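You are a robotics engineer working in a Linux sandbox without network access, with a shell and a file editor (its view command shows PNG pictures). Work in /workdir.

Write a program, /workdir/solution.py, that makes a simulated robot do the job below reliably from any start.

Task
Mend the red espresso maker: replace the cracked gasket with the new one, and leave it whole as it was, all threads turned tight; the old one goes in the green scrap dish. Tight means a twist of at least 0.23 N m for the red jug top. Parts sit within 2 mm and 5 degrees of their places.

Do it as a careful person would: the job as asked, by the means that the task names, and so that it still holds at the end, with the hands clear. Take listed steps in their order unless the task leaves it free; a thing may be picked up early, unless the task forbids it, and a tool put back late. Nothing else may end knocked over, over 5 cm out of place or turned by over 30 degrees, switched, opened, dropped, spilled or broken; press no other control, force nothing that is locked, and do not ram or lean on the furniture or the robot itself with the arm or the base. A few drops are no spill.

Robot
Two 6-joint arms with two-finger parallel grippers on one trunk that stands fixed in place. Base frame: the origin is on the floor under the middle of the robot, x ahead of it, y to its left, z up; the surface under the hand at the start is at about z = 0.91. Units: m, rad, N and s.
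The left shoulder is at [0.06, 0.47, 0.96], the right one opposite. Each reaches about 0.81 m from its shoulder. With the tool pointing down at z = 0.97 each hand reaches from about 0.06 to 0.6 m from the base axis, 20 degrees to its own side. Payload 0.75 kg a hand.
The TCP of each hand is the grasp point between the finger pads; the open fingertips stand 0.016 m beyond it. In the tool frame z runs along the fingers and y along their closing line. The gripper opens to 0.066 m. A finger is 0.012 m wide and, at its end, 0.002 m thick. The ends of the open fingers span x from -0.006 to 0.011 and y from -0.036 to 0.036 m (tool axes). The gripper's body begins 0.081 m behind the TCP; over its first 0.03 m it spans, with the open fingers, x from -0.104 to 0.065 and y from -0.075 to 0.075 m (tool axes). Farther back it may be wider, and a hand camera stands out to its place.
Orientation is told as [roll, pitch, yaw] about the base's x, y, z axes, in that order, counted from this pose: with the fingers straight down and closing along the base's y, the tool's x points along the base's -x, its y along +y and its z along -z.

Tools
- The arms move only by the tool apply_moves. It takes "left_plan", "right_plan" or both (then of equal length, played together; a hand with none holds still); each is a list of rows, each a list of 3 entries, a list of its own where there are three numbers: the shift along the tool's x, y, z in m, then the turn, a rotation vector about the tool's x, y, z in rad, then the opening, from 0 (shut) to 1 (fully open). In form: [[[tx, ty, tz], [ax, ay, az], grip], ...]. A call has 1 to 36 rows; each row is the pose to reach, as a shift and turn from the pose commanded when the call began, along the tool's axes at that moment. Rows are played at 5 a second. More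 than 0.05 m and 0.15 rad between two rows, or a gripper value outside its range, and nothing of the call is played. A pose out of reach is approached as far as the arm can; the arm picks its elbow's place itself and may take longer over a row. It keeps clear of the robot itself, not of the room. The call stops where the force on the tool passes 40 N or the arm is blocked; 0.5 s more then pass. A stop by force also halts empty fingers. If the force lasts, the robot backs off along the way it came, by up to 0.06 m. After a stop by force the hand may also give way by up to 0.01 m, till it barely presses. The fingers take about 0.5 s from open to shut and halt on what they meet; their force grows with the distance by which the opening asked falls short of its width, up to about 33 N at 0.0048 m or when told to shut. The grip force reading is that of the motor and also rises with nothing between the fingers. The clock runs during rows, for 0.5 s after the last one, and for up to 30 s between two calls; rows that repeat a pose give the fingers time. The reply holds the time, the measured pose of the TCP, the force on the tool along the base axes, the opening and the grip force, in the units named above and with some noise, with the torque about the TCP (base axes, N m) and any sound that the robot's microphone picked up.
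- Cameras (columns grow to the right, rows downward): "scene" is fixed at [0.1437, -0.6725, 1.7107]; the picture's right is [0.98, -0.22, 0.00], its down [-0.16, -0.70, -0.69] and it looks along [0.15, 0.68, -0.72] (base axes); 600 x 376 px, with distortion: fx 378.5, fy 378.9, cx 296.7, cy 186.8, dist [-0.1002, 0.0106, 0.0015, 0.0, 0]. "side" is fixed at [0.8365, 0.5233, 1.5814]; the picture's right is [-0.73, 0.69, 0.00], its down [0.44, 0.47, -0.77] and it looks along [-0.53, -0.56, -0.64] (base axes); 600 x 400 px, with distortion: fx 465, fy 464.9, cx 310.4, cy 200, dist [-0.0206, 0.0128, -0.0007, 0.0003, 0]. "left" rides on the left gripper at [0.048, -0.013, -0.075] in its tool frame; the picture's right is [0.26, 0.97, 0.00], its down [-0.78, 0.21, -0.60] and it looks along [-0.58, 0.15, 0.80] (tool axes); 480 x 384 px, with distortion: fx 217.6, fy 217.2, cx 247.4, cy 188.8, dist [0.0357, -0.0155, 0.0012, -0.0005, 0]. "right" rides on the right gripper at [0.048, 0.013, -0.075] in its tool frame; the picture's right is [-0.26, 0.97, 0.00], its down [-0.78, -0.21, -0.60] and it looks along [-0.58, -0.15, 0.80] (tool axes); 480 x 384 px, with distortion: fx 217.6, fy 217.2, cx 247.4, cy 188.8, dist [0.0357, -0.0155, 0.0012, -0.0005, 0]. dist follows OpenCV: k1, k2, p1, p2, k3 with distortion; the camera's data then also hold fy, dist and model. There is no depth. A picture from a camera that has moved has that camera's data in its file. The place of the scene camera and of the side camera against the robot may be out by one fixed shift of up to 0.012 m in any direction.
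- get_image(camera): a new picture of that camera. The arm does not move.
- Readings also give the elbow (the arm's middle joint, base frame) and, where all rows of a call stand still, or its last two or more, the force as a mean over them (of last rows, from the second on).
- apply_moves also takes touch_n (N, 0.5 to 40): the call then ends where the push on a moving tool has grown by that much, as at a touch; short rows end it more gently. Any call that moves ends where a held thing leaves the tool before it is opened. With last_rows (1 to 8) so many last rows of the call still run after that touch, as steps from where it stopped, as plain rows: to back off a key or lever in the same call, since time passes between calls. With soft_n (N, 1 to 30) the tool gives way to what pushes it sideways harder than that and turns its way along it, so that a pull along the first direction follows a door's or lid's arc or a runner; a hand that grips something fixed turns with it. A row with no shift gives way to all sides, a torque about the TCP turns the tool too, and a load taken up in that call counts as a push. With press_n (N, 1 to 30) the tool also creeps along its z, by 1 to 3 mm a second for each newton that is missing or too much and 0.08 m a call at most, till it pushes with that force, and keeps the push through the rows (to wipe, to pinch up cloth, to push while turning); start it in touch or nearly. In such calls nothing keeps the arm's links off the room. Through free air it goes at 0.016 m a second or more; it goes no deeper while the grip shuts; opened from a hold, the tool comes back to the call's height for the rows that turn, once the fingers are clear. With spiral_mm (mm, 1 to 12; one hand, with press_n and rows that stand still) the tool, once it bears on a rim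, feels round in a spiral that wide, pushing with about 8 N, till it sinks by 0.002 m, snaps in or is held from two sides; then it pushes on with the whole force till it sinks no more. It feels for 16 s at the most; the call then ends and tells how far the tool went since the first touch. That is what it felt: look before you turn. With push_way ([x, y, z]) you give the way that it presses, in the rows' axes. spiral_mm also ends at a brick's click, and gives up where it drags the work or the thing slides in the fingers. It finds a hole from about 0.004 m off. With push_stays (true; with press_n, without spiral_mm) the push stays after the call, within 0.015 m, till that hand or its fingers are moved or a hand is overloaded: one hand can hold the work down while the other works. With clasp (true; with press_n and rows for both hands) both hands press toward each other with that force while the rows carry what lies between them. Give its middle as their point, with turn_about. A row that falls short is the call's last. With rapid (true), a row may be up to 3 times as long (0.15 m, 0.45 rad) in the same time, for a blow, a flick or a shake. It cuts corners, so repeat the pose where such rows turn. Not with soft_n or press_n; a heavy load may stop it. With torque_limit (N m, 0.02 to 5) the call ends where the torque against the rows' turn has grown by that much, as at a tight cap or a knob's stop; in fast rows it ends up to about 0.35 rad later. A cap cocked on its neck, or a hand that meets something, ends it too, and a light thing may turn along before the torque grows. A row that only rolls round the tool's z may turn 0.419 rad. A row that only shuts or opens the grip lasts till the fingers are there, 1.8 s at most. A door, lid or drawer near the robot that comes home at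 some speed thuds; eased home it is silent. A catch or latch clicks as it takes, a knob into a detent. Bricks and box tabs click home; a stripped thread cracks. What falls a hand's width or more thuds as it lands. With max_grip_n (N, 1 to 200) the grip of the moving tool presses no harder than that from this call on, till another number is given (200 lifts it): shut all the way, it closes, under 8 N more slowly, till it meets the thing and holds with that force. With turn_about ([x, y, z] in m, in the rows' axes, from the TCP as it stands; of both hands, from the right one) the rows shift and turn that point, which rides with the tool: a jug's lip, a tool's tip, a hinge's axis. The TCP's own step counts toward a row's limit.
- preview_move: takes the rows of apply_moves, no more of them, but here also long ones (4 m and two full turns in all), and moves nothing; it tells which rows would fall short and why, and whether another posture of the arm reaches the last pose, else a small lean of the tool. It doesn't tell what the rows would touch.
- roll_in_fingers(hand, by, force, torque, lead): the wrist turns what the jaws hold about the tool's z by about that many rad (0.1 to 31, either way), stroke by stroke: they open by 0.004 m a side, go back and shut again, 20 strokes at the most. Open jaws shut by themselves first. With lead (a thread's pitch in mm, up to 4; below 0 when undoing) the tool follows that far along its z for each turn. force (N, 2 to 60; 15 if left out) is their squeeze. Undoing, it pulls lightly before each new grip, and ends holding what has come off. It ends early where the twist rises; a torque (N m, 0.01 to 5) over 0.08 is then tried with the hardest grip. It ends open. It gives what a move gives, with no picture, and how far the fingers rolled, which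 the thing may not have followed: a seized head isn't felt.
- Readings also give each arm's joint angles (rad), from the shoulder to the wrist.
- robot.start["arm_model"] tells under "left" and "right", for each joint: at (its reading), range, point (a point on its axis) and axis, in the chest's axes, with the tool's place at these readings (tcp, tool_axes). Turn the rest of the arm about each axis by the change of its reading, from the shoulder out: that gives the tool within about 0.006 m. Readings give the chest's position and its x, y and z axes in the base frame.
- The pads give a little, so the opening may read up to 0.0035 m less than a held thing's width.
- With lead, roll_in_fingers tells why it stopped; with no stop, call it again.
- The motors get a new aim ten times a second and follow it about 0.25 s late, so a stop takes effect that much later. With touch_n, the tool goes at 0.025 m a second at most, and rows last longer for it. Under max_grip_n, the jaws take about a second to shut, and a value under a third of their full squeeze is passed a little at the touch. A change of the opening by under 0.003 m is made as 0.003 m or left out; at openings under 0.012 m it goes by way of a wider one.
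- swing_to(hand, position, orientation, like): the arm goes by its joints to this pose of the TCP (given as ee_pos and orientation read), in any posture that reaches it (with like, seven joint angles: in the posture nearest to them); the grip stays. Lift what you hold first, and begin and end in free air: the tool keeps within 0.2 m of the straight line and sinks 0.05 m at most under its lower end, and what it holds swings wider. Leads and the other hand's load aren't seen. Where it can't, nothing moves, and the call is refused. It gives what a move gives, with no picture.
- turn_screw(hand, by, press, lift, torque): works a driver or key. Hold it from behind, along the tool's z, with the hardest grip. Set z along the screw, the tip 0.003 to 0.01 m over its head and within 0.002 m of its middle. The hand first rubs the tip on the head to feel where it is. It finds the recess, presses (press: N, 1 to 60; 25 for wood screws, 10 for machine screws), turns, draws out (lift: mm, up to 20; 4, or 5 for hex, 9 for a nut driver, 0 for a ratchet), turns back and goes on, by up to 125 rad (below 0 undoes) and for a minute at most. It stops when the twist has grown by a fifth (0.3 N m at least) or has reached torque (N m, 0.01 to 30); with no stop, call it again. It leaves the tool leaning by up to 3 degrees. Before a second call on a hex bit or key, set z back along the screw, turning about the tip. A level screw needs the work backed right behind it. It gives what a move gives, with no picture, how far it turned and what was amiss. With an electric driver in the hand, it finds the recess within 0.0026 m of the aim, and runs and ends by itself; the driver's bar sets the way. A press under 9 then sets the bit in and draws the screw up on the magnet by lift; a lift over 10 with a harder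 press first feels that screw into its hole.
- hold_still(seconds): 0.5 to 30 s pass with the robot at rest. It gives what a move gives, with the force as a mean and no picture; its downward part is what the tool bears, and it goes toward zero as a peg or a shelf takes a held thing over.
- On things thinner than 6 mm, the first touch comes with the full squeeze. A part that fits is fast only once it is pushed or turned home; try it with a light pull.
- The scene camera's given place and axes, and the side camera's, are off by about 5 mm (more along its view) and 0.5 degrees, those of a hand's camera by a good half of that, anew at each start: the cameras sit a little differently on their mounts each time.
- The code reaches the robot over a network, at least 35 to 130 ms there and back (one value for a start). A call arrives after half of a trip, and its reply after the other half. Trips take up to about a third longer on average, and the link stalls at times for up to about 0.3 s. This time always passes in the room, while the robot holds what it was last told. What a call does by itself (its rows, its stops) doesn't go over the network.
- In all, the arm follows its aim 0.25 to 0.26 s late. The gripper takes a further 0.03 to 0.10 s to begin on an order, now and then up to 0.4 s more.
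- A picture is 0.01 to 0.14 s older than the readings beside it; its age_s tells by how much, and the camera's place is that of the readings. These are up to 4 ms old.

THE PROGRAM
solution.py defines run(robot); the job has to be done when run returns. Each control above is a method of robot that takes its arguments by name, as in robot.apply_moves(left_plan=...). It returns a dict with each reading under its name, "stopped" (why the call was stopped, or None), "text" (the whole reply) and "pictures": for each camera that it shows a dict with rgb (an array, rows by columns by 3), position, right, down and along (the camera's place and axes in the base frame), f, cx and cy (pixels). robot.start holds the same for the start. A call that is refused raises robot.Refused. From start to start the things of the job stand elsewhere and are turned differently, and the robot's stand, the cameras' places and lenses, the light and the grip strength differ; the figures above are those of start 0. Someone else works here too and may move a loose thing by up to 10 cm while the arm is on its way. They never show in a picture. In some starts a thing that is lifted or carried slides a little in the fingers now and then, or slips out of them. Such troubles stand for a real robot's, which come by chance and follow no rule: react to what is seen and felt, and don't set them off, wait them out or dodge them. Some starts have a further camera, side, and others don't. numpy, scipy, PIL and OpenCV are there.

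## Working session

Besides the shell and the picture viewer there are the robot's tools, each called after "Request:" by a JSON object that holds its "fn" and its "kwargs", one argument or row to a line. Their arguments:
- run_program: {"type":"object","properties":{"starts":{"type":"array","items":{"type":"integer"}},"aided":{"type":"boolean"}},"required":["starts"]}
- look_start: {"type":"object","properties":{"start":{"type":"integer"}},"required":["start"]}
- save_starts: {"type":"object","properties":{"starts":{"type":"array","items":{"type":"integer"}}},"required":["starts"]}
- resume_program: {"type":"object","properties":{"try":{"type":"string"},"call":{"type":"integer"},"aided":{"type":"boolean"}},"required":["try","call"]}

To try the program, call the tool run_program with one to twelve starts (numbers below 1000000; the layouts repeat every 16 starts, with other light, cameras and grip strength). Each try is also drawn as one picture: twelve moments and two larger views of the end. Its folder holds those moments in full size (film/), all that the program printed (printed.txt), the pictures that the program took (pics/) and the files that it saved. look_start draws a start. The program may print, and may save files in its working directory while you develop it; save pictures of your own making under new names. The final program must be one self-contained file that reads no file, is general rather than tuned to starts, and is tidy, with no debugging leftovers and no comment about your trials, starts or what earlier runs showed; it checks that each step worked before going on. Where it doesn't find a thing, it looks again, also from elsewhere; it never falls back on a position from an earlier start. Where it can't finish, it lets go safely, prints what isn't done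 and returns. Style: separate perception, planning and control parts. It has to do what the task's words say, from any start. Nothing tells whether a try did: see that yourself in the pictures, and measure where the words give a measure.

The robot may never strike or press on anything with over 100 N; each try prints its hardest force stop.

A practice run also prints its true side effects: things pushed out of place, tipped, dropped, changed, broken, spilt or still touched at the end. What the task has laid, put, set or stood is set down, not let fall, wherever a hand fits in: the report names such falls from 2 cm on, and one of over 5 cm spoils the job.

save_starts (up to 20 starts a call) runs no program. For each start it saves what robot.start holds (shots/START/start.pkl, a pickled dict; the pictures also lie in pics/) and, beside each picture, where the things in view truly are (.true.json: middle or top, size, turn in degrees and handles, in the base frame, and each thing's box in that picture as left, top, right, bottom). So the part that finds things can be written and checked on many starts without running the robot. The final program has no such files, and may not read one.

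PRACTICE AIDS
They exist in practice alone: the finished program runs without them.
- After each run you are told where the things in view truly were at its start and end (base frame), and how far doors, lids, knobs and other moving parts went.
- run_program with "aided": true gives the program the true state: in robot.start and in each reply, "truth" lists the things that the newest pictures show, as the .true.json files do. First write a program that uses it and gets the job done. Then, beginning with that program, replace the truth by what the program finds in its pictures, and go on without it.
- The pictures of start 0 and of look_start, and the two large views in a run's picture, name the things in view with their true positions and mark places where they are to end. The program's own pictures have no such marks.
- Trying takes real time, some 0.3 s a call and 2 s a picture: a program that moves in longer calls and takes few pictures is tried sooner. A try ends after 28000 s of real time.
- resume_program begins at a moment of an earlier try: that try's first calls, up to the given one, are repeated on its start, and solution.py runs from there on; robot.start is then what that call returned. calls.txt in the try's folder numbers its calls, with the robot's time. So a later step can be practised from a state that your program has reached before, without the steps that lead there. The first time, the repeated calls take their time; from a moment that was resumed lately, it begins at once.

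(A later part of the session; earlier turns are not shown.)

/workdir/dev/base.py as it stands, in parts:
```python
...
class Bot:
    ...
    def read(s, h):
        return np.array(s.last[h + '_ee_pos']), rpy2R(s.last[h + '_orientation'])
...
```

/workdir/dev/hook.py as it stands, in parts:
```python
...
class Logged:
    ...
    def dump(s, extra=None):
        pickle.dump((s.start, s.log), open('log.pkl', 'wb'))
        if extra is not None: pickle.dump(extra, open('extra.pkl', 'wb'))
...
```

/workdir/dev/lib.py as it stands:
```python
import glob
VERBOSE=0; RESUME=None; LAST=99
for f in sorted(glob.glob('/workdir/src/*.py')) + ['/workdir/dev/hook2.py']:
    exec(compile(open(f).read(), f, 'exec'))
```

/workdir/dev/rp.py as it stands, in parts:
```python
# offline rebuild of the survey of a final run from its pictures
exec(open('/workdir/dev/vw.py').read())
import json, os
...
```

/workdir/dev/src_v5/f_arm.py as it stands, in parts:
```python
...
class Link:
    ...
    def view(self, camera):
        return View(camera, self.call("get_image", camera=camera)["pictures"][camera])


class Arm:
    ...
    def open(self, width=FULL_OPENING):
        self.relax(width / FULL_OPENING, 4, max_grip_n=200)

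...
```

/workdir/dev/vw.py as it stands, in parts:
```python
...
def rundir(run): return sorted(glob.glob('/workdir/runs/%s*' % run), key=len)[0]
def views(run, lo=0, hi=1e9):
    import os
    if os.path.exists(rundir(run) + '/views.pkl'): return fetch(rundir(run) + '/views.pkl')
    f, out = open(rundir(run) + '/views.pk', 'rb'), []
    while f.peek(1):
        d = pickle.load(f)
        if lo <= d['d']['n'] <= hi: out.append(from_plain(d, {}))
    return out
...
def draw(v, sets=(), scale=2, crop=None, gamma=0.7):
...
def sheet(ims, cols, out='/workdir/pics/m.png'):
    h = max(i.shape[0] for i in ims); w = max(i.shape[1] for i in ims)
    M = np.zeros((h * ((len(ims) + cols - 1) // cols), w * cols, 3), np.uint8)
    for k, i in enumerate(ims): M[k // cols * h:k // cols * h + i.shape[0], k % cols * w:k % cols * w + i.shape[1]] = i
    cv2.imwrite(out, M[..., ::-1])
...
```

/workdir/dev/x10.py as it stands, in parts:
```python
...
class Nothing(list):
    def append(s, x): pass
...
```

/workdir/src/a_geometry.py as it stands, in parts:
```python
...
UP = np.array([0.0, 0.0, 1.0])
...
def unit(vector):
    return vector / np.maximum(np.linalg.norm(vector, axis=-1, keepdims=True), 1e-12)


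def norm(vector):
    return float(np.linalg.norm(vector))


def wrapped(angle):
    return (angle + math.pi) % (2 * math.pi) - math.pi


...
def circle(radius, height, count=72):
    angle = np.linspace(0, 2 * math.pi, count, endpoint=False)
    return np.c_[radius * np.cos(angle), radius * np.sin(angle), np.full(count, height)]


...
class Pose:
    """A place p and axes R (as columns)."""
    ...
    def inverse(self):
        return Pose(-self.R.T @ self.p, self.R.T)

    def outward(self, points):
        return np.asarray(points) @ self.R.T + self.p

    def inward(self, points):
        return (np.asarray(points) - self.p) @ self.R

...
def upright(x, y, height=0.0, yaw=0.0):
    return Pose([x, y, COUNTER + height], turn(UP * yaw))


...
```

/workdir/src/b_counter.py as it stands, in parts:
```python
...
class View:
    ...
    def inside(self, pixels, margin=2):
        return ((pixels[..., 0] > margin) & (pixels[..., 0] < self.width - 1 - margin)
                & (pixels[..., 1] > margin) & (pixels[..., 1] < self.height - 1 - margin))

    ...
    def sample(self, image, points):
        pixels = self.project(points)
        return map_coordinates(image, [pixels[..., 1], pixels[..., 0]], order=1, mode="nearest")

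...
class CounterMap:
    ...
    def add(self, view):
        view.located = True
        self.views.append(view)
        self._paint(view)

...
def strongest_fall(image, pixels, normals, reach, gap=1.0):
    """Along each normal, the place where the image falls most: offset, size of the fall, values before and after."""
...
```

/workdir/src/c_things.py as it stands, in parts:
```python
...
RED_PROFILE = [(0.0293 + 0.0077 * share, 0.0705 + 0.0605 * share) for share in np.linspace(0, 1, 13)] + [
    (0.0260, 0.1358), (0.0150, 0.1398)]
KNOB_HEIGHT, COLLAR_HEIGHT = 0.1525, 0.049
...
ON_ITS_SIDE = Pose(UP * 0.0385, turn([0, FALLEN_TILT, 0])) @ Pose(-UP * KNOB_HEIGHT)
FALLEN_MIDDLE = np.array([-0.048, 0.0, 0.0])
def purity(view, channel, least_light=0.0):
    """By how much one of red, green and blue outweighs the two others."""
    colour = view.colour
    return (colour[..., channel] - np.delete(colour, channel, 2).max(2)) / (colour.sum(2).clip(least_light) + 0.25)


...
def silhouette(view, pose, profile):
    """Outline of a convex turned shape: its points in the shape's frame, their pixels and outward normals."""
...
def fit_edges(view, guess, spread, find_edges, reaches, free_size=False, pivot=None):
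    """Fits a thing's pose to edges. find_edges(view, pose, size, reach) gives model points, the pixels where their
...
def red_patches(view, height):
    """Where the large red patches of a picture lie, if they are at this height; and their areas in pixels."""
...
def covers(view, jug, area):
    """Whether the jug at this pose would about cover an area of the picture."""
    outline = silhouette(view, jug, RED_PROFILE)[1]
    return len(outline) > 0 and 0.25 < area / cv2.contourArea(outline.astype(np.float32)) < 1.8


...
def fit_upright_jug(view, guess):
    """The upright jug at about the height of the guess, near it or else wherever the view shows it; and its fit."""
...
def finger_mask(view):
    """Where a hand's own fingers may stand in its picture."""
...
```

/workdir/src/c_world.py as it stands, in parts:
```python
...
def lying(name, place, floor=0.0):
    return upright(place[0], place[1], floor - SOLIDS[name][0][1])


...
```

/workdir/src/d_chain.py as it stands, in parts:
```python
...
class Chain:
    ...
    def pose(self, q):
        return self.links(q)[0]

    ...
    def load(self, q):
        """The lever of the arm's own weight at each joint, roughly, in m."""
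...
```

```bash
cd /workdir; cat > /tmp/q.py <<'EOF'
import pickle
L=pickle.load(open('/workdir/runs/056_start0/log.pkl','rb'))
for n,name,k,r in L:
    if r.get('truth') and 76<=n<=160:
        T={t['name']:t for t in r['truth']}
        j=[t for a,t in T.items() if 'jug top' in a]; b=[t for a,t in T.items() if 'two-cup' in a]
        f=lambda t: '%s y%s t%s %s'%(t[0].get('centre'),t[0].get('yaw'),t[0].get('tilt'),t[0].get('foot_top_z')) if t else ''
        print(n,name,f(j),'|',f(b))
    elif 84<=n<=112: print(n,name,k,r.get('left_ee_pos'),r.get('left_opening'),r.get('left_force'),r.get('left_torque'), [l for l in r['text'].splitlines() if 'sound' in l or 'click' in l])
EOF
python3 /tmp/q.py | cut -c1-220
```

```text
76 apply_moves [0.388, 0.116, 1.017] y-161.0 t0 [0.963, 1.07] | [0.377, 0.112, 0.939] y-136.0 t0 [0.91, 0.968]
77 apply_moves [0.388, 0.116, 1.017] y-161.0 t0 [0.963, 1.07] | [0.377, 0.112, 0.939] y-136.0 t0 [0.91, 0.968]
78 get_image [0.388, 0.116, 1.017] y-161.0 t0 [0.963, 1.07] | [0.377, 0.112, 0.939] y-136.0 t0 [0.91, 0.968]
79 apply_moves [0.388, 0.116, 1.017] y-161.0 t0 [0.963, 1.07] | [0.377, 0.112, 0.939] y-136.0 t0 [0.91, 0.968]
80 apply_moves [0.388, 0.117, 1.017] y-161.0 t0 [0.963, 1.071] | [0.377, 0.113, 0.939] y-136.0 t0 [0.91, 0.968]
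81 apply_moves [0.381, 0.106, 1.019] y106.0 t0 [0.965, 1.072] | [0.378, 0.118, 0.939] y-127.0 t0 [0.91, 0.968]
82 apply_moves [0.381, 0.106, 1.019] y106.0 t0 [0.965, 1.073] | [0.378, 0.118, 0.939] y-127.0 t0 [0.91, 0.968]
83 get_image [0.381, 0.106, 1.019] y106.0 t0 [0.965, 1.073] | [0.378, 0.118, 0.939] y-127.0 t0 [0.91, 0.968]
84 apply_moves [0.381, 0.107, 1.035] y106.0 t0 [0.981, 1.089] | [0.377, 0.118, 0.939] y-127.0 t0 [0.91, 0.968]
85 get_image [0.381, 0.107, 1.035] y106.0 t0 [0.981, 1.089] | [0.377, 0.118, 0.939] y-127.0 t0 [0.91, 0.968]
86 swing_to [0.382, 0.106, 1.035] y106.0 t0 [0.981, 1.089] | [0.377, 0.118, 0.939] y-127.0 t0 [0.91, 0.968]
87 apply_moves [0.381, 0.107, 1.019] y110.0 t0 [0.966, 1.073] | [0.377, 0.118, 0.939] y-127.0 t0 [0.91, 0.968]
88 swing_to [0.381, 0.107, 1.019] y110.0 t0 [0.966, 1.073] | [0.377, 0.118, 0.939] y-127.0 t0 [0.91, 0.968]
89 apply_moves [0.381, 0.107, 1.019] y110.0 t0 [0.966, 1.073] | [0.377, 0.118, 0.939] y-127.0 t0 [0.91, 0.968]
90 apply_moves [0.381, 0.107, 1.019] y110.0 t0 [0.966, 1.073] | [0.377, 0.118, 0.939] y-127.0 t0 [0.91, 0.968]
91 swing_to [0.381, 0.107, 1.019] y110.0 t0 [0.966, 1.073] | [0.377, 0.118, 0.939] y-127.0 t0 [0.91, 0.968]
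92 swing_to [0.381, 0.107, 1.019] y110.0 t0 [0.966, 1.073] | [0.377, 0.118, 0.939] y-127.0 t0 [0.91, 0.968]
93 apply_moves [0.381, 0.107, 1.019] y110.0 t0 [0.966, 1.073] | [0.377, 0.118, 0.939] y-127.0 t0 [0.91, 0.968]
94 get_image [0.381, 0.107, 1.019] y110.0 t0 [0.966, 1.073] | [0.377, 0.118, 0.939] y-127.0 t0 [0.91, 0.968]
95 swing_to [0.381, 0.107, 1.019] y110.0 t0 [0.966, 1.073] | [0.377, 0.118, 0.939] y-127.0 t0 [0.91, 0.968]
96 get_image [0.381, 0.107, 1.019] y110.0 t0 [0.966, 1.073] | [0.377, 0.118, 0.939] y-127.0 t0 [0.91, 0.968]
97 swing_to [0.381, 0.107, 1.019] y110.0 t0 [0.966, 1.073] | [0.377, 0.118, 0.939] y-127.0 t0 [0.91, 0.968]
98 swing_to [0.381, 0.107, 1.019] y110.0 t0 [0.966, 1.073] | [0.377, 0.118, 0.939] y-127.0 t0 [0.91, 0.968]
99 swing_to [0.381, 0.107, 1.019] y110.0 t0 [0.966, 1.073] | [0.377, 0.118, 0.939] y-127.0 t0 [0.91, 0.968]
100 apply_moves [0.381, 0.107, 1.019] y110.0 t0 [0.966, 1.073] | [0.377, 0.118, 0.939] y-127.0 t0 [0.91, 0.968]
101 get_image [0.381, 0.107, 1.019] y110.0 t0 [0.966, 1.073] | [0.377, 0.118, 0.939] y-127.0 t0 [0.91, 0.968]
102 apply_moves [0.381, 0.107, 1.019] y110.0 t0 [0.966, 1.073] | [0.377, 0.118, 0.939] y-127.0 t0 [0.91, 0.968]
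103 apply_moves [0.381, 0.107, 1.019] y110.0 t0 [0.966, 1.073] | [0.377, 0.118, 0.939] y-127.0 t0 [0.91, 0.968]
104 get_image [0.381, 0.107, 1.019] y110.0 t0 [0.966, 1.073] | [0.377, 0.118, 0.939] y-127.0 t0 [0.91, 0.968]
105 apply_moves [0.381, 0.107, 1.019] y110.0 t0 [0.966, 1.073] | [0.377, 0.118, 0.939] y-127.0 t0 [0.91, 0.968]
106 apply_moves [0.381, 0.107, 1.019] y110.0 t0 [0.966, 1.073] | [0.377, 0.118, 0.939] y-127.0 t0 [0.91, 0.968]
107 apply_moves [0.381, 0.107, 1.019] y110.0 t0 [0.966, 1.073] | [0.377, 0.118, 0.939] y-127.0 t0 [0.91, 0.968]
108 apply_moves [0.383, 0.106, 1.019] y117.0 t0 [0.965, 1.073] | [0.377, 0.117, 0.939] y-122.0 t0 [0.91, 0.968]
109 apply_moves [0.383, 0.106, 1.019] y117.0 t0 [0.965, 1.073] | [0.378, 0.117, 0.939] y-122.0 t0 [0.91, 0.968]
110 get_image [0.383, 0.106, 1.019] y117.0 t0 [0.965, 1.073] | [0.378, 0.117, 0.939] y-122.0 t0 [0.91, 0.968]
111 apply_moves [0.383, 0.107, 1.032] y117.0 t1 [0.977, 1.086] | [0.376, 0.118, 0.952] y-122.0 t1 [0.922, 0.982]
112 get_image [0.383, 0.107, 1.032] y117.0 t1 [0.977, 1.086] | [0.376, 0.118, 0.952] y-122.0 t1 [0.922, 0.982]
113 apply_moves [0.382, 0.107, 1.019] y117.0 t0 [0.965, 1.073] | [0.377, 0.118, 0.939] y-122.0 t0 [0.91, 0.968]
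114 apply_moves [0.382, 0.108, 1.019] y117.0 t0 [0.966, 1.073] | [0.376, 0.118, 0.939] y-122.0 t0 [0.91, 0.968]
115 apply_moves [0.382, 0.108, 1.019] y117.0 t0 [0.966, 1.073] | [0.376, 0.118, 0.939] y-122.0 t0 [0.91, 0.968]
116 swing_to [0.382, 0.108, 1.019] y117.0 t0 [0.966, 1.073] | [0.376, 0.118, 0.939] y-122.0 t0 [0.91, 0.968]
117 swing_to [0.382, 0.108, 1.019] y117.0 t0 [0.966, 1.073] | [0.376, 0.118, 0.939] y-122.0 t0 [0.91, 0.968]
118 apply_moves [0.382, 0.108, 1.019] y117.0 t0 [0.966, 1.073] | [0.376, 0.118, 0.939] y-122.0 t0 [0.91, 0.968]
119 get_image [0.382, 0.108, 1.019] y117.0 t0 [0.966, 1.073] | [0.376, 0.118, 0.939] y-122.0 t0 [0.91, 0.968]
120 swing_to [0.382, 0.108, 1.019] y117.0 t0 [0.966, 1.073] | [0.376, 0.118, 0.939] y-122.0 t0 [0.91, 0.968]
121 swing_to [0.382, 0.108, 1.019] y117.0 t0 [0.966, 1.073] | [0.376, 0.118, 0.939] y-122.0 t0 [0.91, 0.968]
122 swing_to [0.382, 0.108, 1.019] y117.0 t0 [0.966, 1.073] | [0.376, 0.118, 0.939] y-122.0 t0 [0.91, 0.968]
123 apply_moves [0.382, 0.108, 1.019] y117.0 t0 [0.966, 1.073] | [0.376, 0.118, 0.939] y-122.0 t0 [0.91, 0.968]
124 get_image [0.382, 0.108, 1.019] y117.0 t0 [0.966, 1.073] | [0.376, 0.118, 0.939] y-122.0 t0 [0.91, 0.968]
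125 apply_moves [0.382, 0.108, 1.019] y117.0 t0 [0.966, 1.073] | [0.376, 0.118, 0.939] y-122.0 t0 [0.91, 0.968]
126 apply_moves [0.382, 0.108, 1.019] y117.0 t0 [0.966, 1.073] | [0.376, 0.118, 0.939] y-122.0 t0 [0.91, 0.968]
127 get_image [0.382, 0.108, 1.019] y117.0 t0 [0.966, 1.073] | [0.376, 0.118, 0.939] y-122.0 t0 [0.91, 0.968]
128 apply_moves [0.382, 0.108, 1.019] y117.0 t0 [0.966, 1.073] | [0.376, 0.118, 0.939] y-122.0 t0 [0.91, 0.968]
129 apply_moves [0.382, 0.108, 1.019] y117.0 t0 [0.965, 1.073] | [0.376, 0.118, 0.939] y-122.0 t0 [0.91, 0.968]
130 apply_moves [0.387, 0.124, 1.019] y-153.0 t0 [0.965, 1.073] | [0.376, 0.119, 0.939] y-32.0 t0 [0.91, 0.968]
131 apply_moves [0.387, 0.124, 1.019] y-153.0 t0 [0.966, 1.073] | [0.376, 0.119, 0.939] y-31.0 t0 [0.91, 0.968]
132 apply_moves [0.387, 0.124, 1.019] y-153.0 t0 [0.966, 1.073] | [0.376, 0.119, 0.939] y-31.0 t0 [0.91, 0.968]
133 swing_to [0.387, 0.124, 1.019] y-153.0 t0 [0.966, 1.073] | [0.376, 0.119, 0.939] y-31.0 t0 [0.91, 0.968]
134 swing_to [0.387, 0.124, 1.019] y-153.0 t0 [0.966, 1.073] | [0.376, 0.119, 0.939] y-31.0 t0 [0.91, 0.968]
135 swing_to [0.387, 0.124, 1.019] y-153.0 t0 [0.966, 1.073] | [0.376, 0.119, 0.939] y-31.0 t0 [0.91, 0.968]
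136 get_image [0.387, 0.124, 1.019] y-153.0 t0 [0.966, 1.073] | [0.376, 0.119, 0.939] y-31.0 t0 [0.91, 0.968]
137 swing_to [0.387, 0.124, 1.019] y-153.0 t0 [0.966, 1.073] | [0.376, 0.119, 0.939] y-31.0 t0 [0.91, 0.968]
138 swing_to [0.387, 0.124, 1.019] y-153.0 t0 [0.966, 1.073] | [0.376, 0.119, 0.939] y-31.0 t0 [0.91, 0.968]
139 get_image [0.387, 0.124, 1.019] y-153.0 t0 [0.966, 1.073] | [0.376, 0.119, 0.939] y-31.0 t0 [0.91, 0.968]
140 apply_moves [0.387, 0.124, 1.019] y-153.0 t0 [0.966, 1.073] | [0.376, 0.119, 0.939] y-31.0 t0 [0.91, 0.968]
141 apply_moves [0.387, 0.124, 1.019] y-153.0 t0 [0.966, 1.073] | [0.376, 0.119, 0.939] y-31.0 t0 [0.91, 0.968]
142 get_image [0.387, 0.124, 1.019] y-153.0 t0 [0.966, 1.073] | [0.376, 0.119, 0.939] y-31.0 t0 [0.91, 0.968]
143 apply_moves [0.387, 0.124, 1.019] y-153.0 t0 [0.966, 1.073] | [0.376, 0.119, 0.939] y-31.0 t0 [0.91, 0.968]
144 apply_moves [0.387, 0.124, 1.019] y-153.0 t0 [0.966, 1.073] | [0.376, 0.119, 0.939] y-31.0 t0 [0.91, 0.968]
145 apply_moves [0.387, 0.124, 1.019] y-153.0 t0 [0.966, 1.073] | [0.376, 0.119, 0.939] y-31.0 t0 [0.91, 0.968]
146 apply_moves [0.387, 0.124, 1.019] y-153.0 t0 [0.965, 1.073] | [0.376, 0.119, 0.939] y-31.0 t0 [0.91, 0.968]
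147 apply_moves [0.362, 0.122, 1.019] y-19.0 t0 [0.965, 1.073] | [0.373, 0.118, 0.939] y102.0 t0 [0.91, 0.968]
148 apply_moves [0.362, 0.122, 1.019] y-19.0 t0 [0.965, 1.073] | [0.373, 0.118, 0.939] y102.0 t0 [0.91, 0.968]
149 get_image [0.362, 0.122, 1.019] y-19.0 t0 [0.965, 1.073] | [0.373, 0.118, 0.939] y102.0 t0 [0.91, 0.968]
150 apply_moves [0.361, 0.122, 1.034] y-19.0 t1 [0.979, 1.088] | [0.372, 0.119, 0.954] y102.0 t1 [0.924, 0.983]
151 get_image [0.361, 0.122, 1.034] y-19.0 t1 [0.979, 1.088] | [0.372, 0.119, 0.954] y102.0 t1 [0.924, 0.983]
152 apply_moves [0.361, 0.123, 1.019] y-19.0 t0 [0.966, 1.073] | [0.372, 0.119, 0.939] y102.0 t0 [0.91, 0.968]
153 apply_moves [0.361, 0.123, 1.019] y-19.0 t0 [0.966, 1.073] | [0.372, 0.119, 0.939] y102.0 t0 [0.91, 0.968]
154 apply_moves [0.361, 0.123, 1.019] y-19.0 t0 [0.966, 1.073] | [0.372, 0.119, 0.939] y102.0 t0 [0.91, 0.968]
155 swing_to [0.361, 0.123, 1.019] y-19.0 t0 [0.966, 1.073] | [0.372, 0.119, 0.939] y102.0 t0 [0.91, 0.968]
156 swing_to [0.361, 0.123, 1.019] y-19.0 t0 [0.966, 1.073] | [0.372, 0.119, 0.939] y102.0 t0 [0.91, 0.968]
157 apply_moves [0.361, 0.123, 1.019] y-19.0 t0 [0.966, 1.073] | [0.372, 0.119, 0.939] y102.0 t0 [0.91, 0.968]
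158 get_image [0.361, 0.123, 1.019] y-19.0 t0 [0.966, 1.073] | [0.372, 0.119, 0.939] y102.0 t0 [0.91, 0.968]
159 swing_to [0.361, 0.123, 1.019] y-19.0 t0 [0.966, 1.073] | [0.372, 0.119, 0.939] y102.0 t0 [0.91, 0.968]
160 swing_to [0.361, 0.123, 1.019] y-19.0 t0 [0.966, 1.073] | [0.372, 0.119, 0.939] y102.0 t0 [0.91, 0.968]
```

```bash
cd /workdir; grep -l "does not come off" runs/*/log.txt runs/*/printed.txt 2>/dev/null | tr '\n' ' '; echo; for f in $(grep -l "jug does not come off" runs/04[5-9]*/log.txt runs/05[0-5]*/log.txt 2>/dev/null); do echo "-- $f"; grep -B5 -A8 "jug does not come off" $f | cut -c1-130 | head -24; done | head -120; cat runs/054_start99/printed.txt
```

```text
runs/052_start25/log.txt runs/052_start26/log.txt runs/052_start28/log.txt runs/052_start30/log.txt runs/053_start18/log.txt runs/053_start39/log.txt runs/053_start46/log.txt runs/056_start0/log.txt runs/043_start5/printed.txt runs/043_start9/printed.txt runs/052_start25/printed.txt runs/052_start26/printed.txt runs/052_start28/printed.txt runs/052_start30/printed.txt runs/053_start18/printed.txt runs/053_start39/printed.txt runs/053_start46/printed.txt runs/056_start0/printed.txt 
-- runs/052_start25/log.txt
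94 likeness 40 0.3016 0.6235
100 valve (378.7 208.7 h0.0 t0.0 y60) -8.2235
100 setup left (378.7 208.7 h0.0 t0.0 y60) 90.0000
120 holder 0.0620
143 CRANK -2:16 5:07 12:02 20:02 26:00 32:08 49:12 63:04
143 SETBACK the jug does not come off
155 twirl 4.4599 0.1418 0.0003
167 twirl 4.4599 0.1207 -0.0034
171 likeness 40 0.9912 -0.2276
178 jug height 0.0004
182 == STEP 2 lay the filter plate aside pics 38 562s clock 266.9000
182 carry plate left True (500.0 225.0 h3.1 t0.0 y60)
204 == STEP 3 put the cracked gasket in the dish pics 42 613s clock 297.8000
216 pinch 0.0006 0.0619 0.0623 0.0055 12.0000
-- runs/052_start26/log.txt
121 likeness 40 0.3024 0.4626
126 valve (344.2 89.3 h0.0 t0.0 y57) -0.4630
126 setup left (344.2 89.3 h0.0 t0.0 y57) 84.0000
143 holder 0.0631
166 CRANK 8:04 15:01 22:07 29:03 36:07 52:11 69:14 72:09
166 SETBACK the jug does not come off
181 twirl 4.3942 0.1787 -0.0011
196 twirl 4.3942 0.1446 -0.0022
200 likeness 40 0.9965 -0.3362
207 jug height 0.0008
211 == STEP 2 lay the filter plate aside pics 45 711s clock 313.4000
211 carry plate left True (365.0 375.0 h3.1 t0.0 y90)
228 == STEP 3 put the cracked gasket in the dish pics 49 758s clock 340.0000
242 pinch 0.0006 0.0618 0.0623 0.0050 13.5000
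-- runs/052_start28/log.txt
100 valve (402.6 -149.7 h0.0 t0.0 y-44) -18.2757
100 setup right (402.6 -149.7 h0.0 t0.0 y-44) -18.0000
127    settle True 15 [ 0.1 -0.3 -0.1] mm [-0.4  0.4  0.4] deg
128 holder 0.0629
153 CRANK -19:08 -11:10 -3:09 3:09 11:05 16:06 23:04 40:05 48:04
153 SETBACK the jug does not come off
165 twirl 4.5475 0.1250 -0.0016
181 twirl 4.5475 0.1466 -0.0022
185 likeness 40 0.9959 -0.2485
194 jug height -0.0002
198 == STEP 2 lay the filter plate aside pics 38 655s clock 298.8000
198 carry plate right True (485.0 -210.0 h3.1 t0.0 y-75)
219    settle True 15 [ 0.7 -0.6 -0. ] mm [ 0.3 -0.5 -0.1] deg
229 == STEP 3 put the cracked gasket in the dish pics 42 737s clock 345.8000
-- runs/052_start30/log.txt
56 holder 0.0626
94 CRANK 6:36 13:25 20:18 28:10 36:07 52:08 69:13 72:10
94 twirl 4.8788 0.1084 0.0018
98 likeness 40 0.4518 0.5478
104 valve (378.2 134.7 h0.0 t0.0 y11) 261.3134
104 SETBACK the jug does not come off
108 SETBACK the jug has moved
117 twirl 2.7320 0.0667 -0.0003
129 twirl 2.7320 0.1843 -0.0038
133 likeness 40 0.9971 -0.1248
140 jug height 0.0000
144 == STEP 2 lay the filter plate aside pics 33 457s clock 220.0000
144 carry plate left True (485.0 195.0 h3.1 t0.0 y105)
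162 == STEP 3 put the cracked gasket in the dish pics 37 502s clock 246.1000
--
466 CRANK -13:11 -6:09 1:04 7:11 15:12 22:11 28:05 36:10 52:09
466 twirl 4.5624 0.1547 -0.0004
478 twirl 4.5624 0.1387 -0.0009
482 likeness 40 0.5171 0.5721
488 valve (372.1 142.4 h0.0 t0.0 y23) 259.0019
488 SETBACK the jug does not come off
492 SETBACK the jug has moved
502 twirl 2.7522 0.2012 -0.0031
515 twirl 2.7522 0.1577 -0.0033
-- runs/053_start18/log.txt
64 CRANK 7:31 14:23 22:09 29:10 36:05 53:03 70:15 73:07
64 twirl 4.3895 0.1374 -0.0012
78 twirl 4.3895 0.0958 -0.0016
82 likeness 0.3077
89 valve (351.6 199.6 h0.0 t0.0 y71) 173.1559
89 SETBACK the jug does not come off
100 twirl 3.5013 0.1562 -0.0029
112 twirl 3.5013 0.1694 -0.0029
116 likeness 0.9945
123 jug height 0.0003
127 == STEP 2 lay the filter plate aside pics 29 478s clock 200.2000
127 carry plate left True (365.0 90.0 h3.1 t0.0 y60)
148 == STEP 3 put the cracked gasket in the dish pics 33 545s clock 230.2000
157 pinch 0.0006 0.0620 0.0622 0.0056 13.0000
-- runs/053_start39/log.txt
428 CRANK 5:36 12:22 20:15 28:05 34:10 52:02 69:06 72:10
428 twirl 4.3925 0.1468 -0.0006
440 twirl 4.3925 0.1057 -0.0006
444 likeness 0.5107
451 valve (410.4 181.1 h0.0 t0.0 y14) 173.0578
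451 SETBACK the jug does not come off
463 twirl 3.5022 0.1592 -0.0028
475 twirl 3.5022 0.1307 -0.0023
479 likeness 0.9966
486 jug height 0.0006
502 centre 0.0562
510 centre 0.0548 [ 0.09  0.19  0.73 -8.    1.58  4.  ]
519 centre 0.0562
530 centre 0.0549 [-0.68  0.09  0.78  5.65 23.09 -1.58]
-- runs/053_start46/log.txt
93 CRANK 5:36 13:24 20:13 27:12 35:11 52:04 69:06 72:10
93 twirl 4.3899 0.1417 -0.0016
105 twirl 4.3899 0.1334 0.0010
109 likeness 0.5296
116 valve (360.9 129.2 h0.0 t0.0 y30) 177.5884
116 SETBACK the jug does not come off
130 twirl 3.4626 0.1339 -0.0038
136 SETBACK the jug has moved
145 twirl 3.4626 0.1166 -0.0033
149 likeness 0.9969
157 jug height 0.0001
161 == STEP 2 lay the filter plate aside pics 35 564s clock 254.4000
161 carry plate left True (350.0 405.0 h3.1 t0.0 y45)
178 == STEP 3 put the cracked gasket in the dish pics 39 615s clock 283.0000
Setback: the plate is not where it was.
Setback: the fingers did not close rightly on the plate.
Setback: the plate has moved.
Setback: the jug is not where it was.
Setback: the jug is not where it was.
The jug is turned with 0.53 N m, to -0 degrees from where it was.
```

```bash
cd /workdir; for s in 5 6 10 11; do echo "--- $s"; sed -n '/STEP 2/,$p' runs/056_start$s/log.txt | grep -v -e TIME -e settle -e 'STEP' -e refind -e SETB | sed 's/Lever(lean=np.float64(\(....\)[0-9]*)*, swing=np.float64(\(....\)[0-9]*), flipped=\(.\).*/\1 \2 \3/' | cut -c1-130 | grep -B3 -m2 'fallen.* 0\.[0-4]...$'; done
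cat > /tmp/q.py <<'EOF'
exec(open('/workdir/dev/vw.py').read())
import re
ims=[]
for s in (5,6,10,11,8,9):
    run='056_start%d'%s
    txt=open(rundir(run)+'/log.txt').read()
    ms=[m for m in re.finditer(r'^(\d+) (?:fallen|refind .*) \((\S+) (\S+) h(\S+) t\S+ y(\S+)\) (\S+)$',txt,re.M)]
    bad=[k for k,m in enumerate(ms) if 'fallen' in m[0] and float(m[6])<0.5]
    pick=[ms[bad[0]-1],ms[bad[0]]] if bad else ms[:2]
    for m in pick:
        v=views(run,int(m[1]),int(m[1]))[0]
        f=upright(float(m[2])/1e3,float(m[3])/1e3,float(m[4])/1e3,math.radians(float(m[5]))); j=f@ON_ITS_SIDE
        im=draw(v,[(j.outward(silhouette(v,j,RED_PROFILE)[0]),(0,255,0)),(j.outward(circle(0.008,KNOB_HEIGHT,20)),(255,255,0)),(j.outward(circle(0.031,COLLAR_HEIGHT,40)),(255,255,0))],1)
        cv2.putText(im,'s%d %s'%(s,m[6]),(4,34),0,0.6,(255,255,0),2); ims.append(im)
sheet(ims,4)
EOF
python3 /tmp/q.py
```

```text
--- 5
132 VERDICT found (394.8 414.9 h-2.8 t0.0 y34) T [0.348, 0.4, 0.94] y-58.0 t87 [0.879, 1.002]
132 lever left 0.44 1.50 F
136 fallen (393.7 412.7 h-3.2 t0.0 y32) 0.5902
140 fallen (391.5 412.0 h-3.4 t0.0 y33) 0.4500
140 lever end 0.0330
148 lever left 0.44 1.50 F
152 fallen (393.4 412.7 h-3.1 t0.0 y32) 0.5738
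155 fallen (391.5 411.8 h-3.6 t0.0 y33) 0.4500
--- 6
129 VERDICT toppled -90.5951 T [0.409, 0.208, 0.952] y-18.0 t87 [0.884, 1.021]
133 VERDICT found (458.3 197.1 h1.6 t0.0 y-16) T [0.409, 0.208, 0.952] y-18.0 t87 [0.884, 1.021]
133 lever left 0.15 1.05 F
136 fallen (462.1 195.0 h2.1 t0.0 y-14) 0.2545
--- 10
196 VERDICT found (385.9 501.2 h-2.5 t0.0 y48) T [0.35, 0.47, 0.94] y-44.0 t87 [0.879, 1.002]
196 lever left 0.6) 1.50 F
200 fallen (384.5 499.5 h-1.8 t0.0 y48) 0.7213
204 fallen (385.2 498.8 h-1.9 t0.0 y47) 0.4918
204 lever end 0.0330
212 lever left 0.6) 1.50 F
216 fallen (384.1 499.2 h-1.8 t0.0 y48) 0.6034
219 fallen (385.1 499.0 h-1.8 t0.0 y47) 0.4839
--- 11
124 VERDICT found (461.6 485.1 h-2.2 t0.0 y17) T [0.405, 0.478, 0.94] y-75.0 t87 [0.879, 1.002]
124 lever left 0.44 1.50 F
128 fallen (460.1 485.0 h-0.9 t0.0 y18) 0.5161
131 fallen (457.5 481.8 h-2.7 t0.0 y16) 0.4426
131 lever end 0.0330
139 lever left 0.44 1.50 F
143 fallen (459.5 483.2 h-2.2 t0.0 y16) 0.5932
146 fallen (457.6 482.0 h-3.1 t0.0 y15) 0.4516
```

View /workdir/pics/m.png

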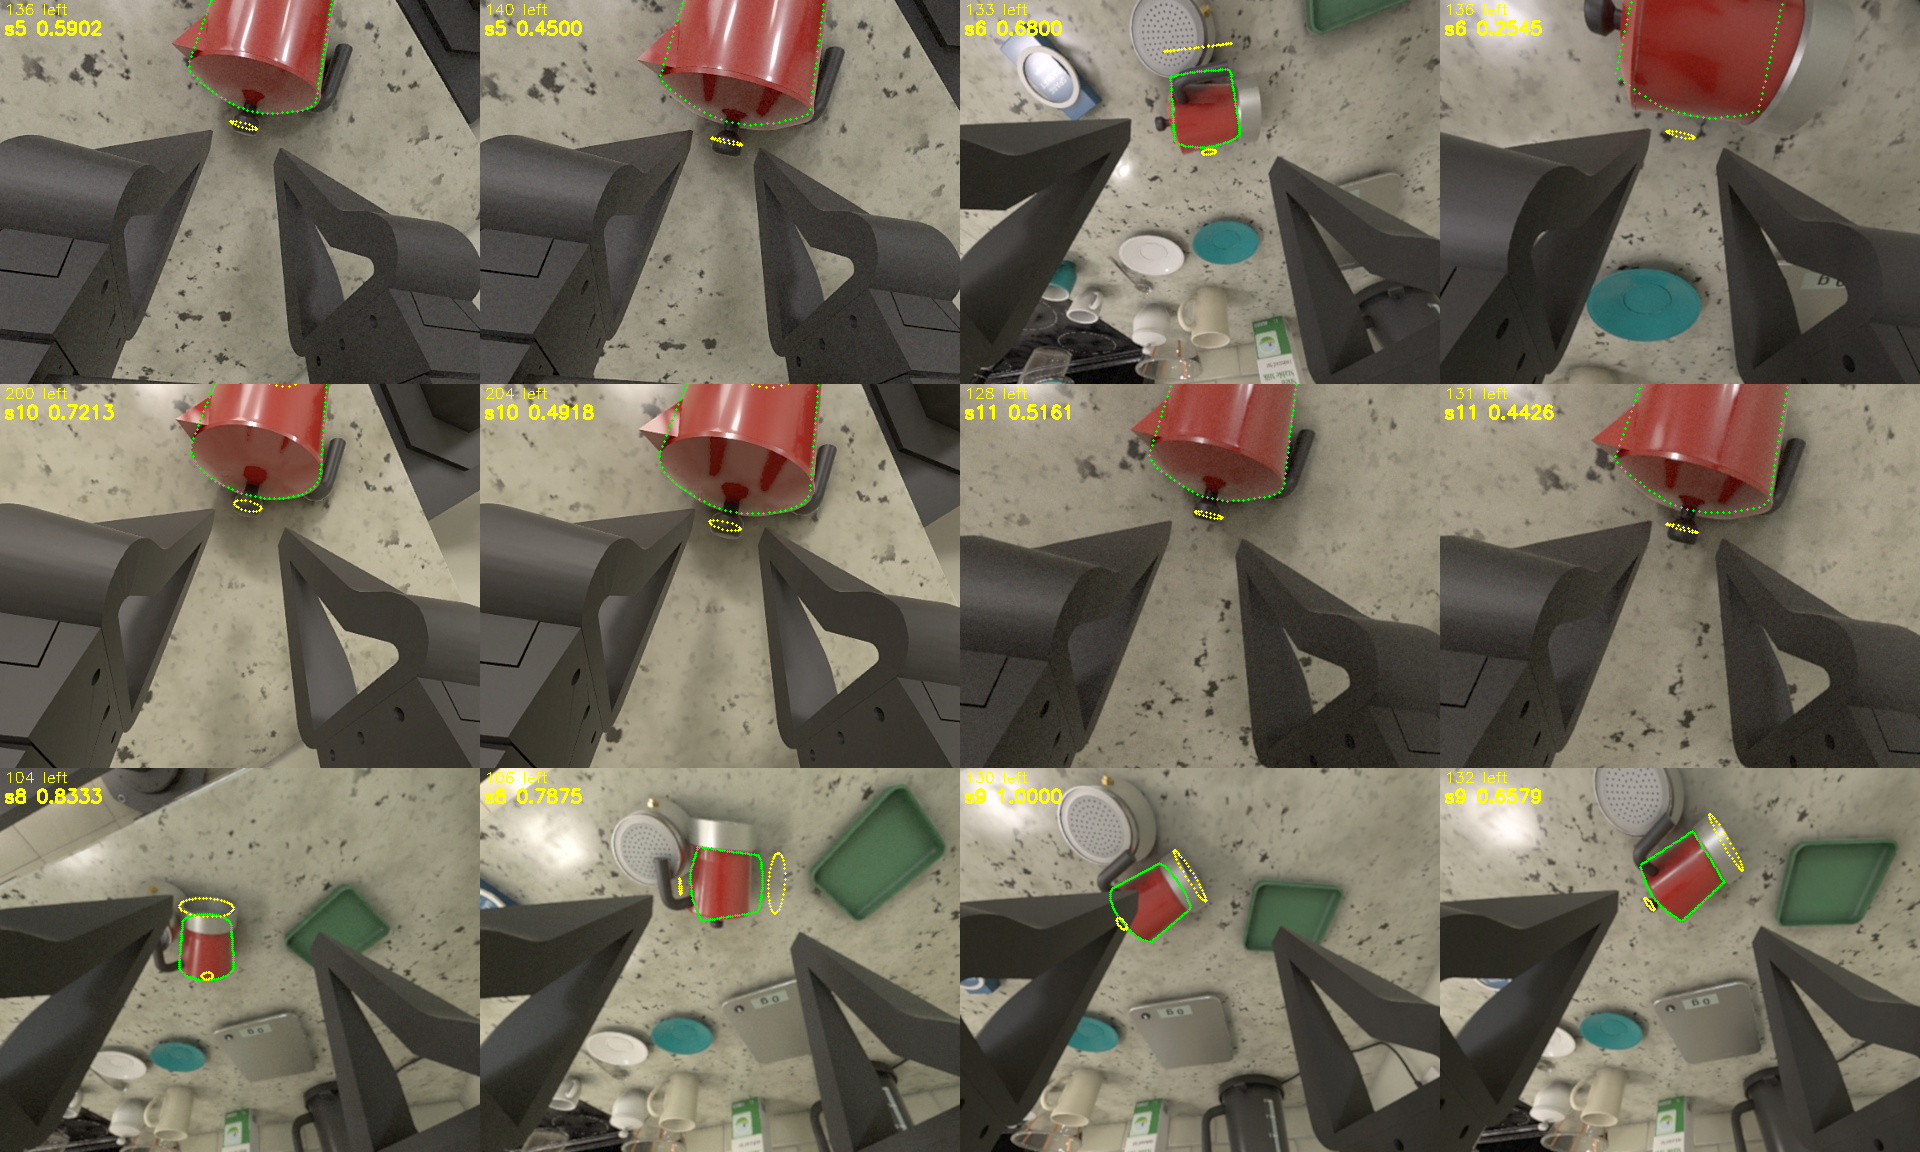

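```bash
cd /workdir; cat > dev/q17.py <<'EOF'
exec(open('/workdir/dev/vw.py').read())
import re
def edges2(view, pose, size, reach):
    points, pixels, normals = silhouette(view, pose, np.array(RED_PROFILE) * size)
    if not len(points): return points, pixels, normals, 0
    image = purity(view, 0, 1.3)
    if reach > 5: image = 2 * np.clip(image - 0.02, 0, 0.1)
    knob = view.pose.inward(pose.outward(UP * KNOB_HEIGHT))
    hidden = (view.sample(finger_mask(view), pose.outward(points)) > 0)
    hidden |= np.linalg.norm(unit(view.pose.inward(pose.outward(points))) - unit(knob), axis=1) < 0.009 / norm(knob)
    offset, fall, inner, outer = strongest_fall(image, pixels, normals, reach, 1.5)
    pixels = pixels + offset[:, None] * normals
    sought = view.inside(pixels, 3) & ~hidden
    good = sought & (fall > 0.05) & (outer < 0.6 * inner)
    return points[good] / size, pixels[good], 0.6 * normals[good], max(int(sought.sum()), 40)
out=[]
for s in range(1,12):
    run='056_start%d'%s
    txt=open(rundir(run)+'/log.txt').read()
    ns=[int(m[1]) for m in re.finditer(r'^(\d+) refind',txt,re.M)]
    seen=set()
    for v in views(run):
        if v.n not in ns: continue
        t=[t for t in v.truth if 'jug top' in t['name']]
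        if not t or t[0]['centre'][2]<0.92: continue
        t=t[0]; key=(tuple(t['centre']),tuple(v.pose.p.round(2)))
        if key in seen: continue
        seen.add(key)
        c=[]
        for place, area in red_patches(v, 0.035):
            for yaw in np.radians(np.arange(0, 360, 30)):
                rough = upright(place[0], place[1], 0, yaw) @ Pose(-FALLEN_MIDDLE)
                if covers(v, rough @ ON_ITS_SIDE, area):
                    for k,E in enumerate((jug_edges,edges2)):
                        jug,_,share=fit_edges(v, rough @ ON_ITS_SIDE, [0.01, 0.01, 0.001, 0, 0, 0.3], E, (25, 15, 8, 4, 3), pivot=rough.outward(FALLEN_MIDDLE))
                        f=jug@ON_ITS_SIDE.inverse(); c.append((k,share,f.p,f.yaw))
        up=fit_upright_jug(v,lying('jug',t['centre']))[1]
        out.append((s,v.n,t,c,up))
pickle.dump(out,open('/tmp/q17.pk','wb'))
for s,n,t,c,up in out:
    line='%d %d tilt%d up %.2f'%(s,n,t['tilt'],up)
    for k in (0,1):
        cc=[x for x in c if x[0]==k]
        if t['tilt']>45:
            ok=[x[1] for x in cc if abs(math.cos(x[3]-math.radians(t['yaw'])))<0.2]
            b=max(cc,key=lambda x:x[1]) if cc else (0,0,0,0)
            others=[x[1] for x in cc if abs(wrapped(x[3]-b[3]))>0.4]
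            line+=' | best %.2f y%4.0f %s next %.2f'%(b[1],math.degrees(b[3]),'ok ' if abs(math.cos(b[3]-math.radians(t['yaw'])))<0.2 else 'BAD',max(others,default=0))
        else: line+=' | best %.2f'%max([x[1] for x in cc],default=0)
    print(line)
EOF
time python3 dev/q17.py
```

```text
1 139 tilt87 up 0.45 | best 0.92 y   5 ok  next 0.85 | best 0.67 y -76 BAD next 0.64
1 141 tilt87 up 0.31 | best 0.91 y   4 ok  next 0.67 | best 0.93 y   3 ok  next 0.61
1 159 tilt0 up 0.88 | best 0.45 | best 0.50
1 161 tilt0 up 0.94 | best 0.61 | best 0.59
1 170 tilt87 up 0.51 | best 0.89 y -16 ok  next 0.86 | best 0.72 y -99 BAD next 0.67
1 172 tilt87 up 0.36 | best 0.89 y -16 ok  next 0.71 | best 0.93 y -19 ok  next 0.55
1 189 tilt0 up 0.85 | best 0.53 | best 0.41
1 191 tilt0 up 0.95 | best 0.65 | best 0.56
1 200 tilt87 up 0.53 | best 0.87 y -27 ok  next 0.82 | best 0.74 y-116 BAD next 0.65
1 202 tilt87 up 0.44 | best 0.91 y -28 ok  next 0.65 | best 0.92 y -30 ok  next 0.62
2 106 tilt0 up 0.86 | best 0.65 | best 0.64
2 108 tilt0 up 0.92 | best 0.59 | best 0.58
2 117 tilt87 up 0.38 | best 0.96 y-106 ok  next 0.92 | best 0.99 y-106 ok  next 0.61
2 119 tilt87 up 0.38 | best 0.93 y-105 ok  next 0.67 | best 0.95 y-105 ok  next 0.64
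2 145 tilt0 up 0.91 | best 0.60 | best 0.60
2 147 tilt0 up 0.96 | best 0.58 | best 0.54
2 156 tilt87 up 0.40 | best 0.85 y -84 ok  next 0.79 | best 0.75 y -85 ok  next 0.74
2 158 tilt87 up 0.28 | best 0.92 y -84 ok  next 0.75 | best 0.96 y -85 ok  next 0.62
3 125 tilt87 up 0.42 | best 1.00 y-113 ok  next 0.89 | best 0.80 y-113 ok  next 0.65
3 127 tilt87 up 0.30 | best 0.94 y-112 ok  next 0.67 | best 0.95 y-113 ok  next 0.65
3 145 tilt0 up 0.95 | best 0.54 | best 0.56
3 147 tilt0 up 0.96 | best 0.56 | best 0.52
3 156 tilt87 up 0.45 | best 0.90 y  81 ok  next 0.77 | best 0.91 y  82 ok  next 0.62
3 158 tilt87 up 0.36 | best 0.90 y  80 ok  next 0.70 | best 0.96 y  80 ok  next 0.63
3 177 tilt0 up 0.94 | best 0.61 | best 0.57
3 179 tilt0 up 0.96 | best 0.54 | best 0.49
5 130 tilt87 up 0.46 | best 0.96 y  31 ok  next 0.84 | best 0.69 y  32 ok  next 0.68
5 132 tilt87 up 0.43 | best 1.00 y  34 ok  next 0.68 | best 0.99 y  33 ok  next 0.63
6 131 tilt87 up 0.32 | best 0.82 y -23 BAD next 0.65 | best 0.60 y-104 ok  next 0.57
6 133 tilt87 up 0.37 | best 0.68 y -16 BAD next 0.67 | best 0.75 y-106 ok  next 0.61
6 161 tilt0 up 0.95 | best 0.61 | best 0.52
6 163 tilt0 up 0.96 | best 0.54 | best 0.55
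6 172 tilt0 up 0.85 | best 0.88 | best 0.86
6 174 tilt0 up 0.96 | best 0.50 | best 0.50
6 183 tilt87 up 0.32 | best 0.88 y  84 ok  next 0.62 | best 0.88 y  84 ok  next 0.59
6 185 tilt87 up 0.41 | best 0.71 y  84 ok  next 0.64 | best 0.89 y  84 ok  next 0.61
6 205 tilt0 up 0.89 | best 0.67 | best 0.60
6 207 tilt0 up 0.96 | best 0.50 | best 0.47
7 127 tilt87 up 0.41 | best 0.92 y  59 ok  next 0.82 | best 0.75 y  60 ok  next 0.64
7 129 tilt87 up 0.45 | best 0.96 y  60 ok  next 0.71 | best 0.98 y  60 ok  next 0.58
7 147 tilt0 up 0.98 | best 0.55 | best 0.49
7 149 tilt0 up 0.95 | best 0.53 | best 0.53
7 158 tilt87 up 0.43 | best 0.92 y  63 ok  next 0.80 | best 0.73 y  65 ok  next 0.63
7 160 tilt87 up 0.31 | best 0.89 y  63 ok  next 0.65 | best 0.93 y  63 ok  next 0.62
7 178 tilt0 up 1.00 | best 0.52 | best 0.55
7 180 tilt0 up 0.93 | best 0.53 | best 0.52
7 189 tilt87 up 0.29 | best 0.92 y  84 ok  next 0.64 | best 0.93 y  85 ok  next 0.58
7 191 tilt87 up 0.36 | best 0.90 y  85 ok  next 0.66 | best 0.93 y  85 ok  next 0.65
7 210 tilt0 up 1.00 | best 0.67 | best 0.53
7 212 tilt0 up 0.93 | best 0.53 | best 0.52
8 104 tilt87 up 0.60 | best 0.83 y -26 ok  next 0.70 | best 0.75 y-105 BAD next 0.70
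8 106 tilt87 up 0.38 | best 0.79 y-114 BAD next 0.68 | best 0.81 y -31 ok  next 0.57
9 130 tilt87 up 0.25 | best 1.00 y -69 ok  next 0.98 | best 0.79 y -71 ok  next 0.65
9 132 tilt87 up 0.31 | best 0.66 y -71 ok  next 0.65 | best 0.76 y -71 ok  next 0.61
9 151 tilt0 up 0.96 | best 0.51 | best 0.44
9 153 tilt0 up 0.96 | best 0.55 | best 0.55
9 162 tilt87 up 0.53 | best 0.75 y -36 ok  next 0.70 | best 0.93 y-117 BAD next 0.70
9 164 tilt87 up 0.48 | best 0.96 y -32 ok  next 0.72 | best 0.76 y -32 ok  next 0.63
10 130 tilt87 up 0.37 | best 0.95 y  67 ok  next 0.68 | best 0.86 y  68 ok  next 0.57
10 132 tilt87 up 0.32 | best 0.89 y  68 ok  next 0.65 | best 0.93 y  68 ok  next 0.63
10 151 tilt0 up 1.00 | best 0.52 | best 0.52
10 153 tilt0 up 0.95 | best 0.53 | best 0.53
10 162 tilt87 up 0.43 | best 0.93 y  45 ok  next 0.89 | best 0.73 y -41 BAD next 0.68
10 164 tilt87 up 0.47 | best 0.97 y  46 ok  next 0.67 | best 0.98 y  46 ok  next 0.62
10 183 tilt0 up 0.88 | best 0.48 | best 0.40
10 185 tilt0 up 0.94 | best 0.57 | best 0.53
10 194 tilt87 up 0.39 | best 0.92 y  46 ok  next 0.87 | best 0.68 y -35 BAD next 0.68
10 196 tilt87 up 0.43 | best 0.99 y  48 ok  next 0.67 | best 0.99 y  48 ok  next 0.64
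10 210 tilt87 up 0.46 | best 1.00 y  48 ok  next 0.69 | best 0.99 y  48 ok  next 0.65
10 246 tilt0 up 0.93 | best 0.51 | best 0.43
10 248 tilt0 up 0.92 | best 0.57 | best 0.54
11 122 tilt87 up 0.65 | best 0.95 y  16 ok  next 0.86 | best 0.76 y -62 BAD next 0.76
11 124 tilt87 up 0.34 | best 0.88 y  17 ok  next 0.75 | best 0.84 y  17 ok  next 0.59
real	3m17.649s
user	3m16.744s
sys	0m0.380s
```

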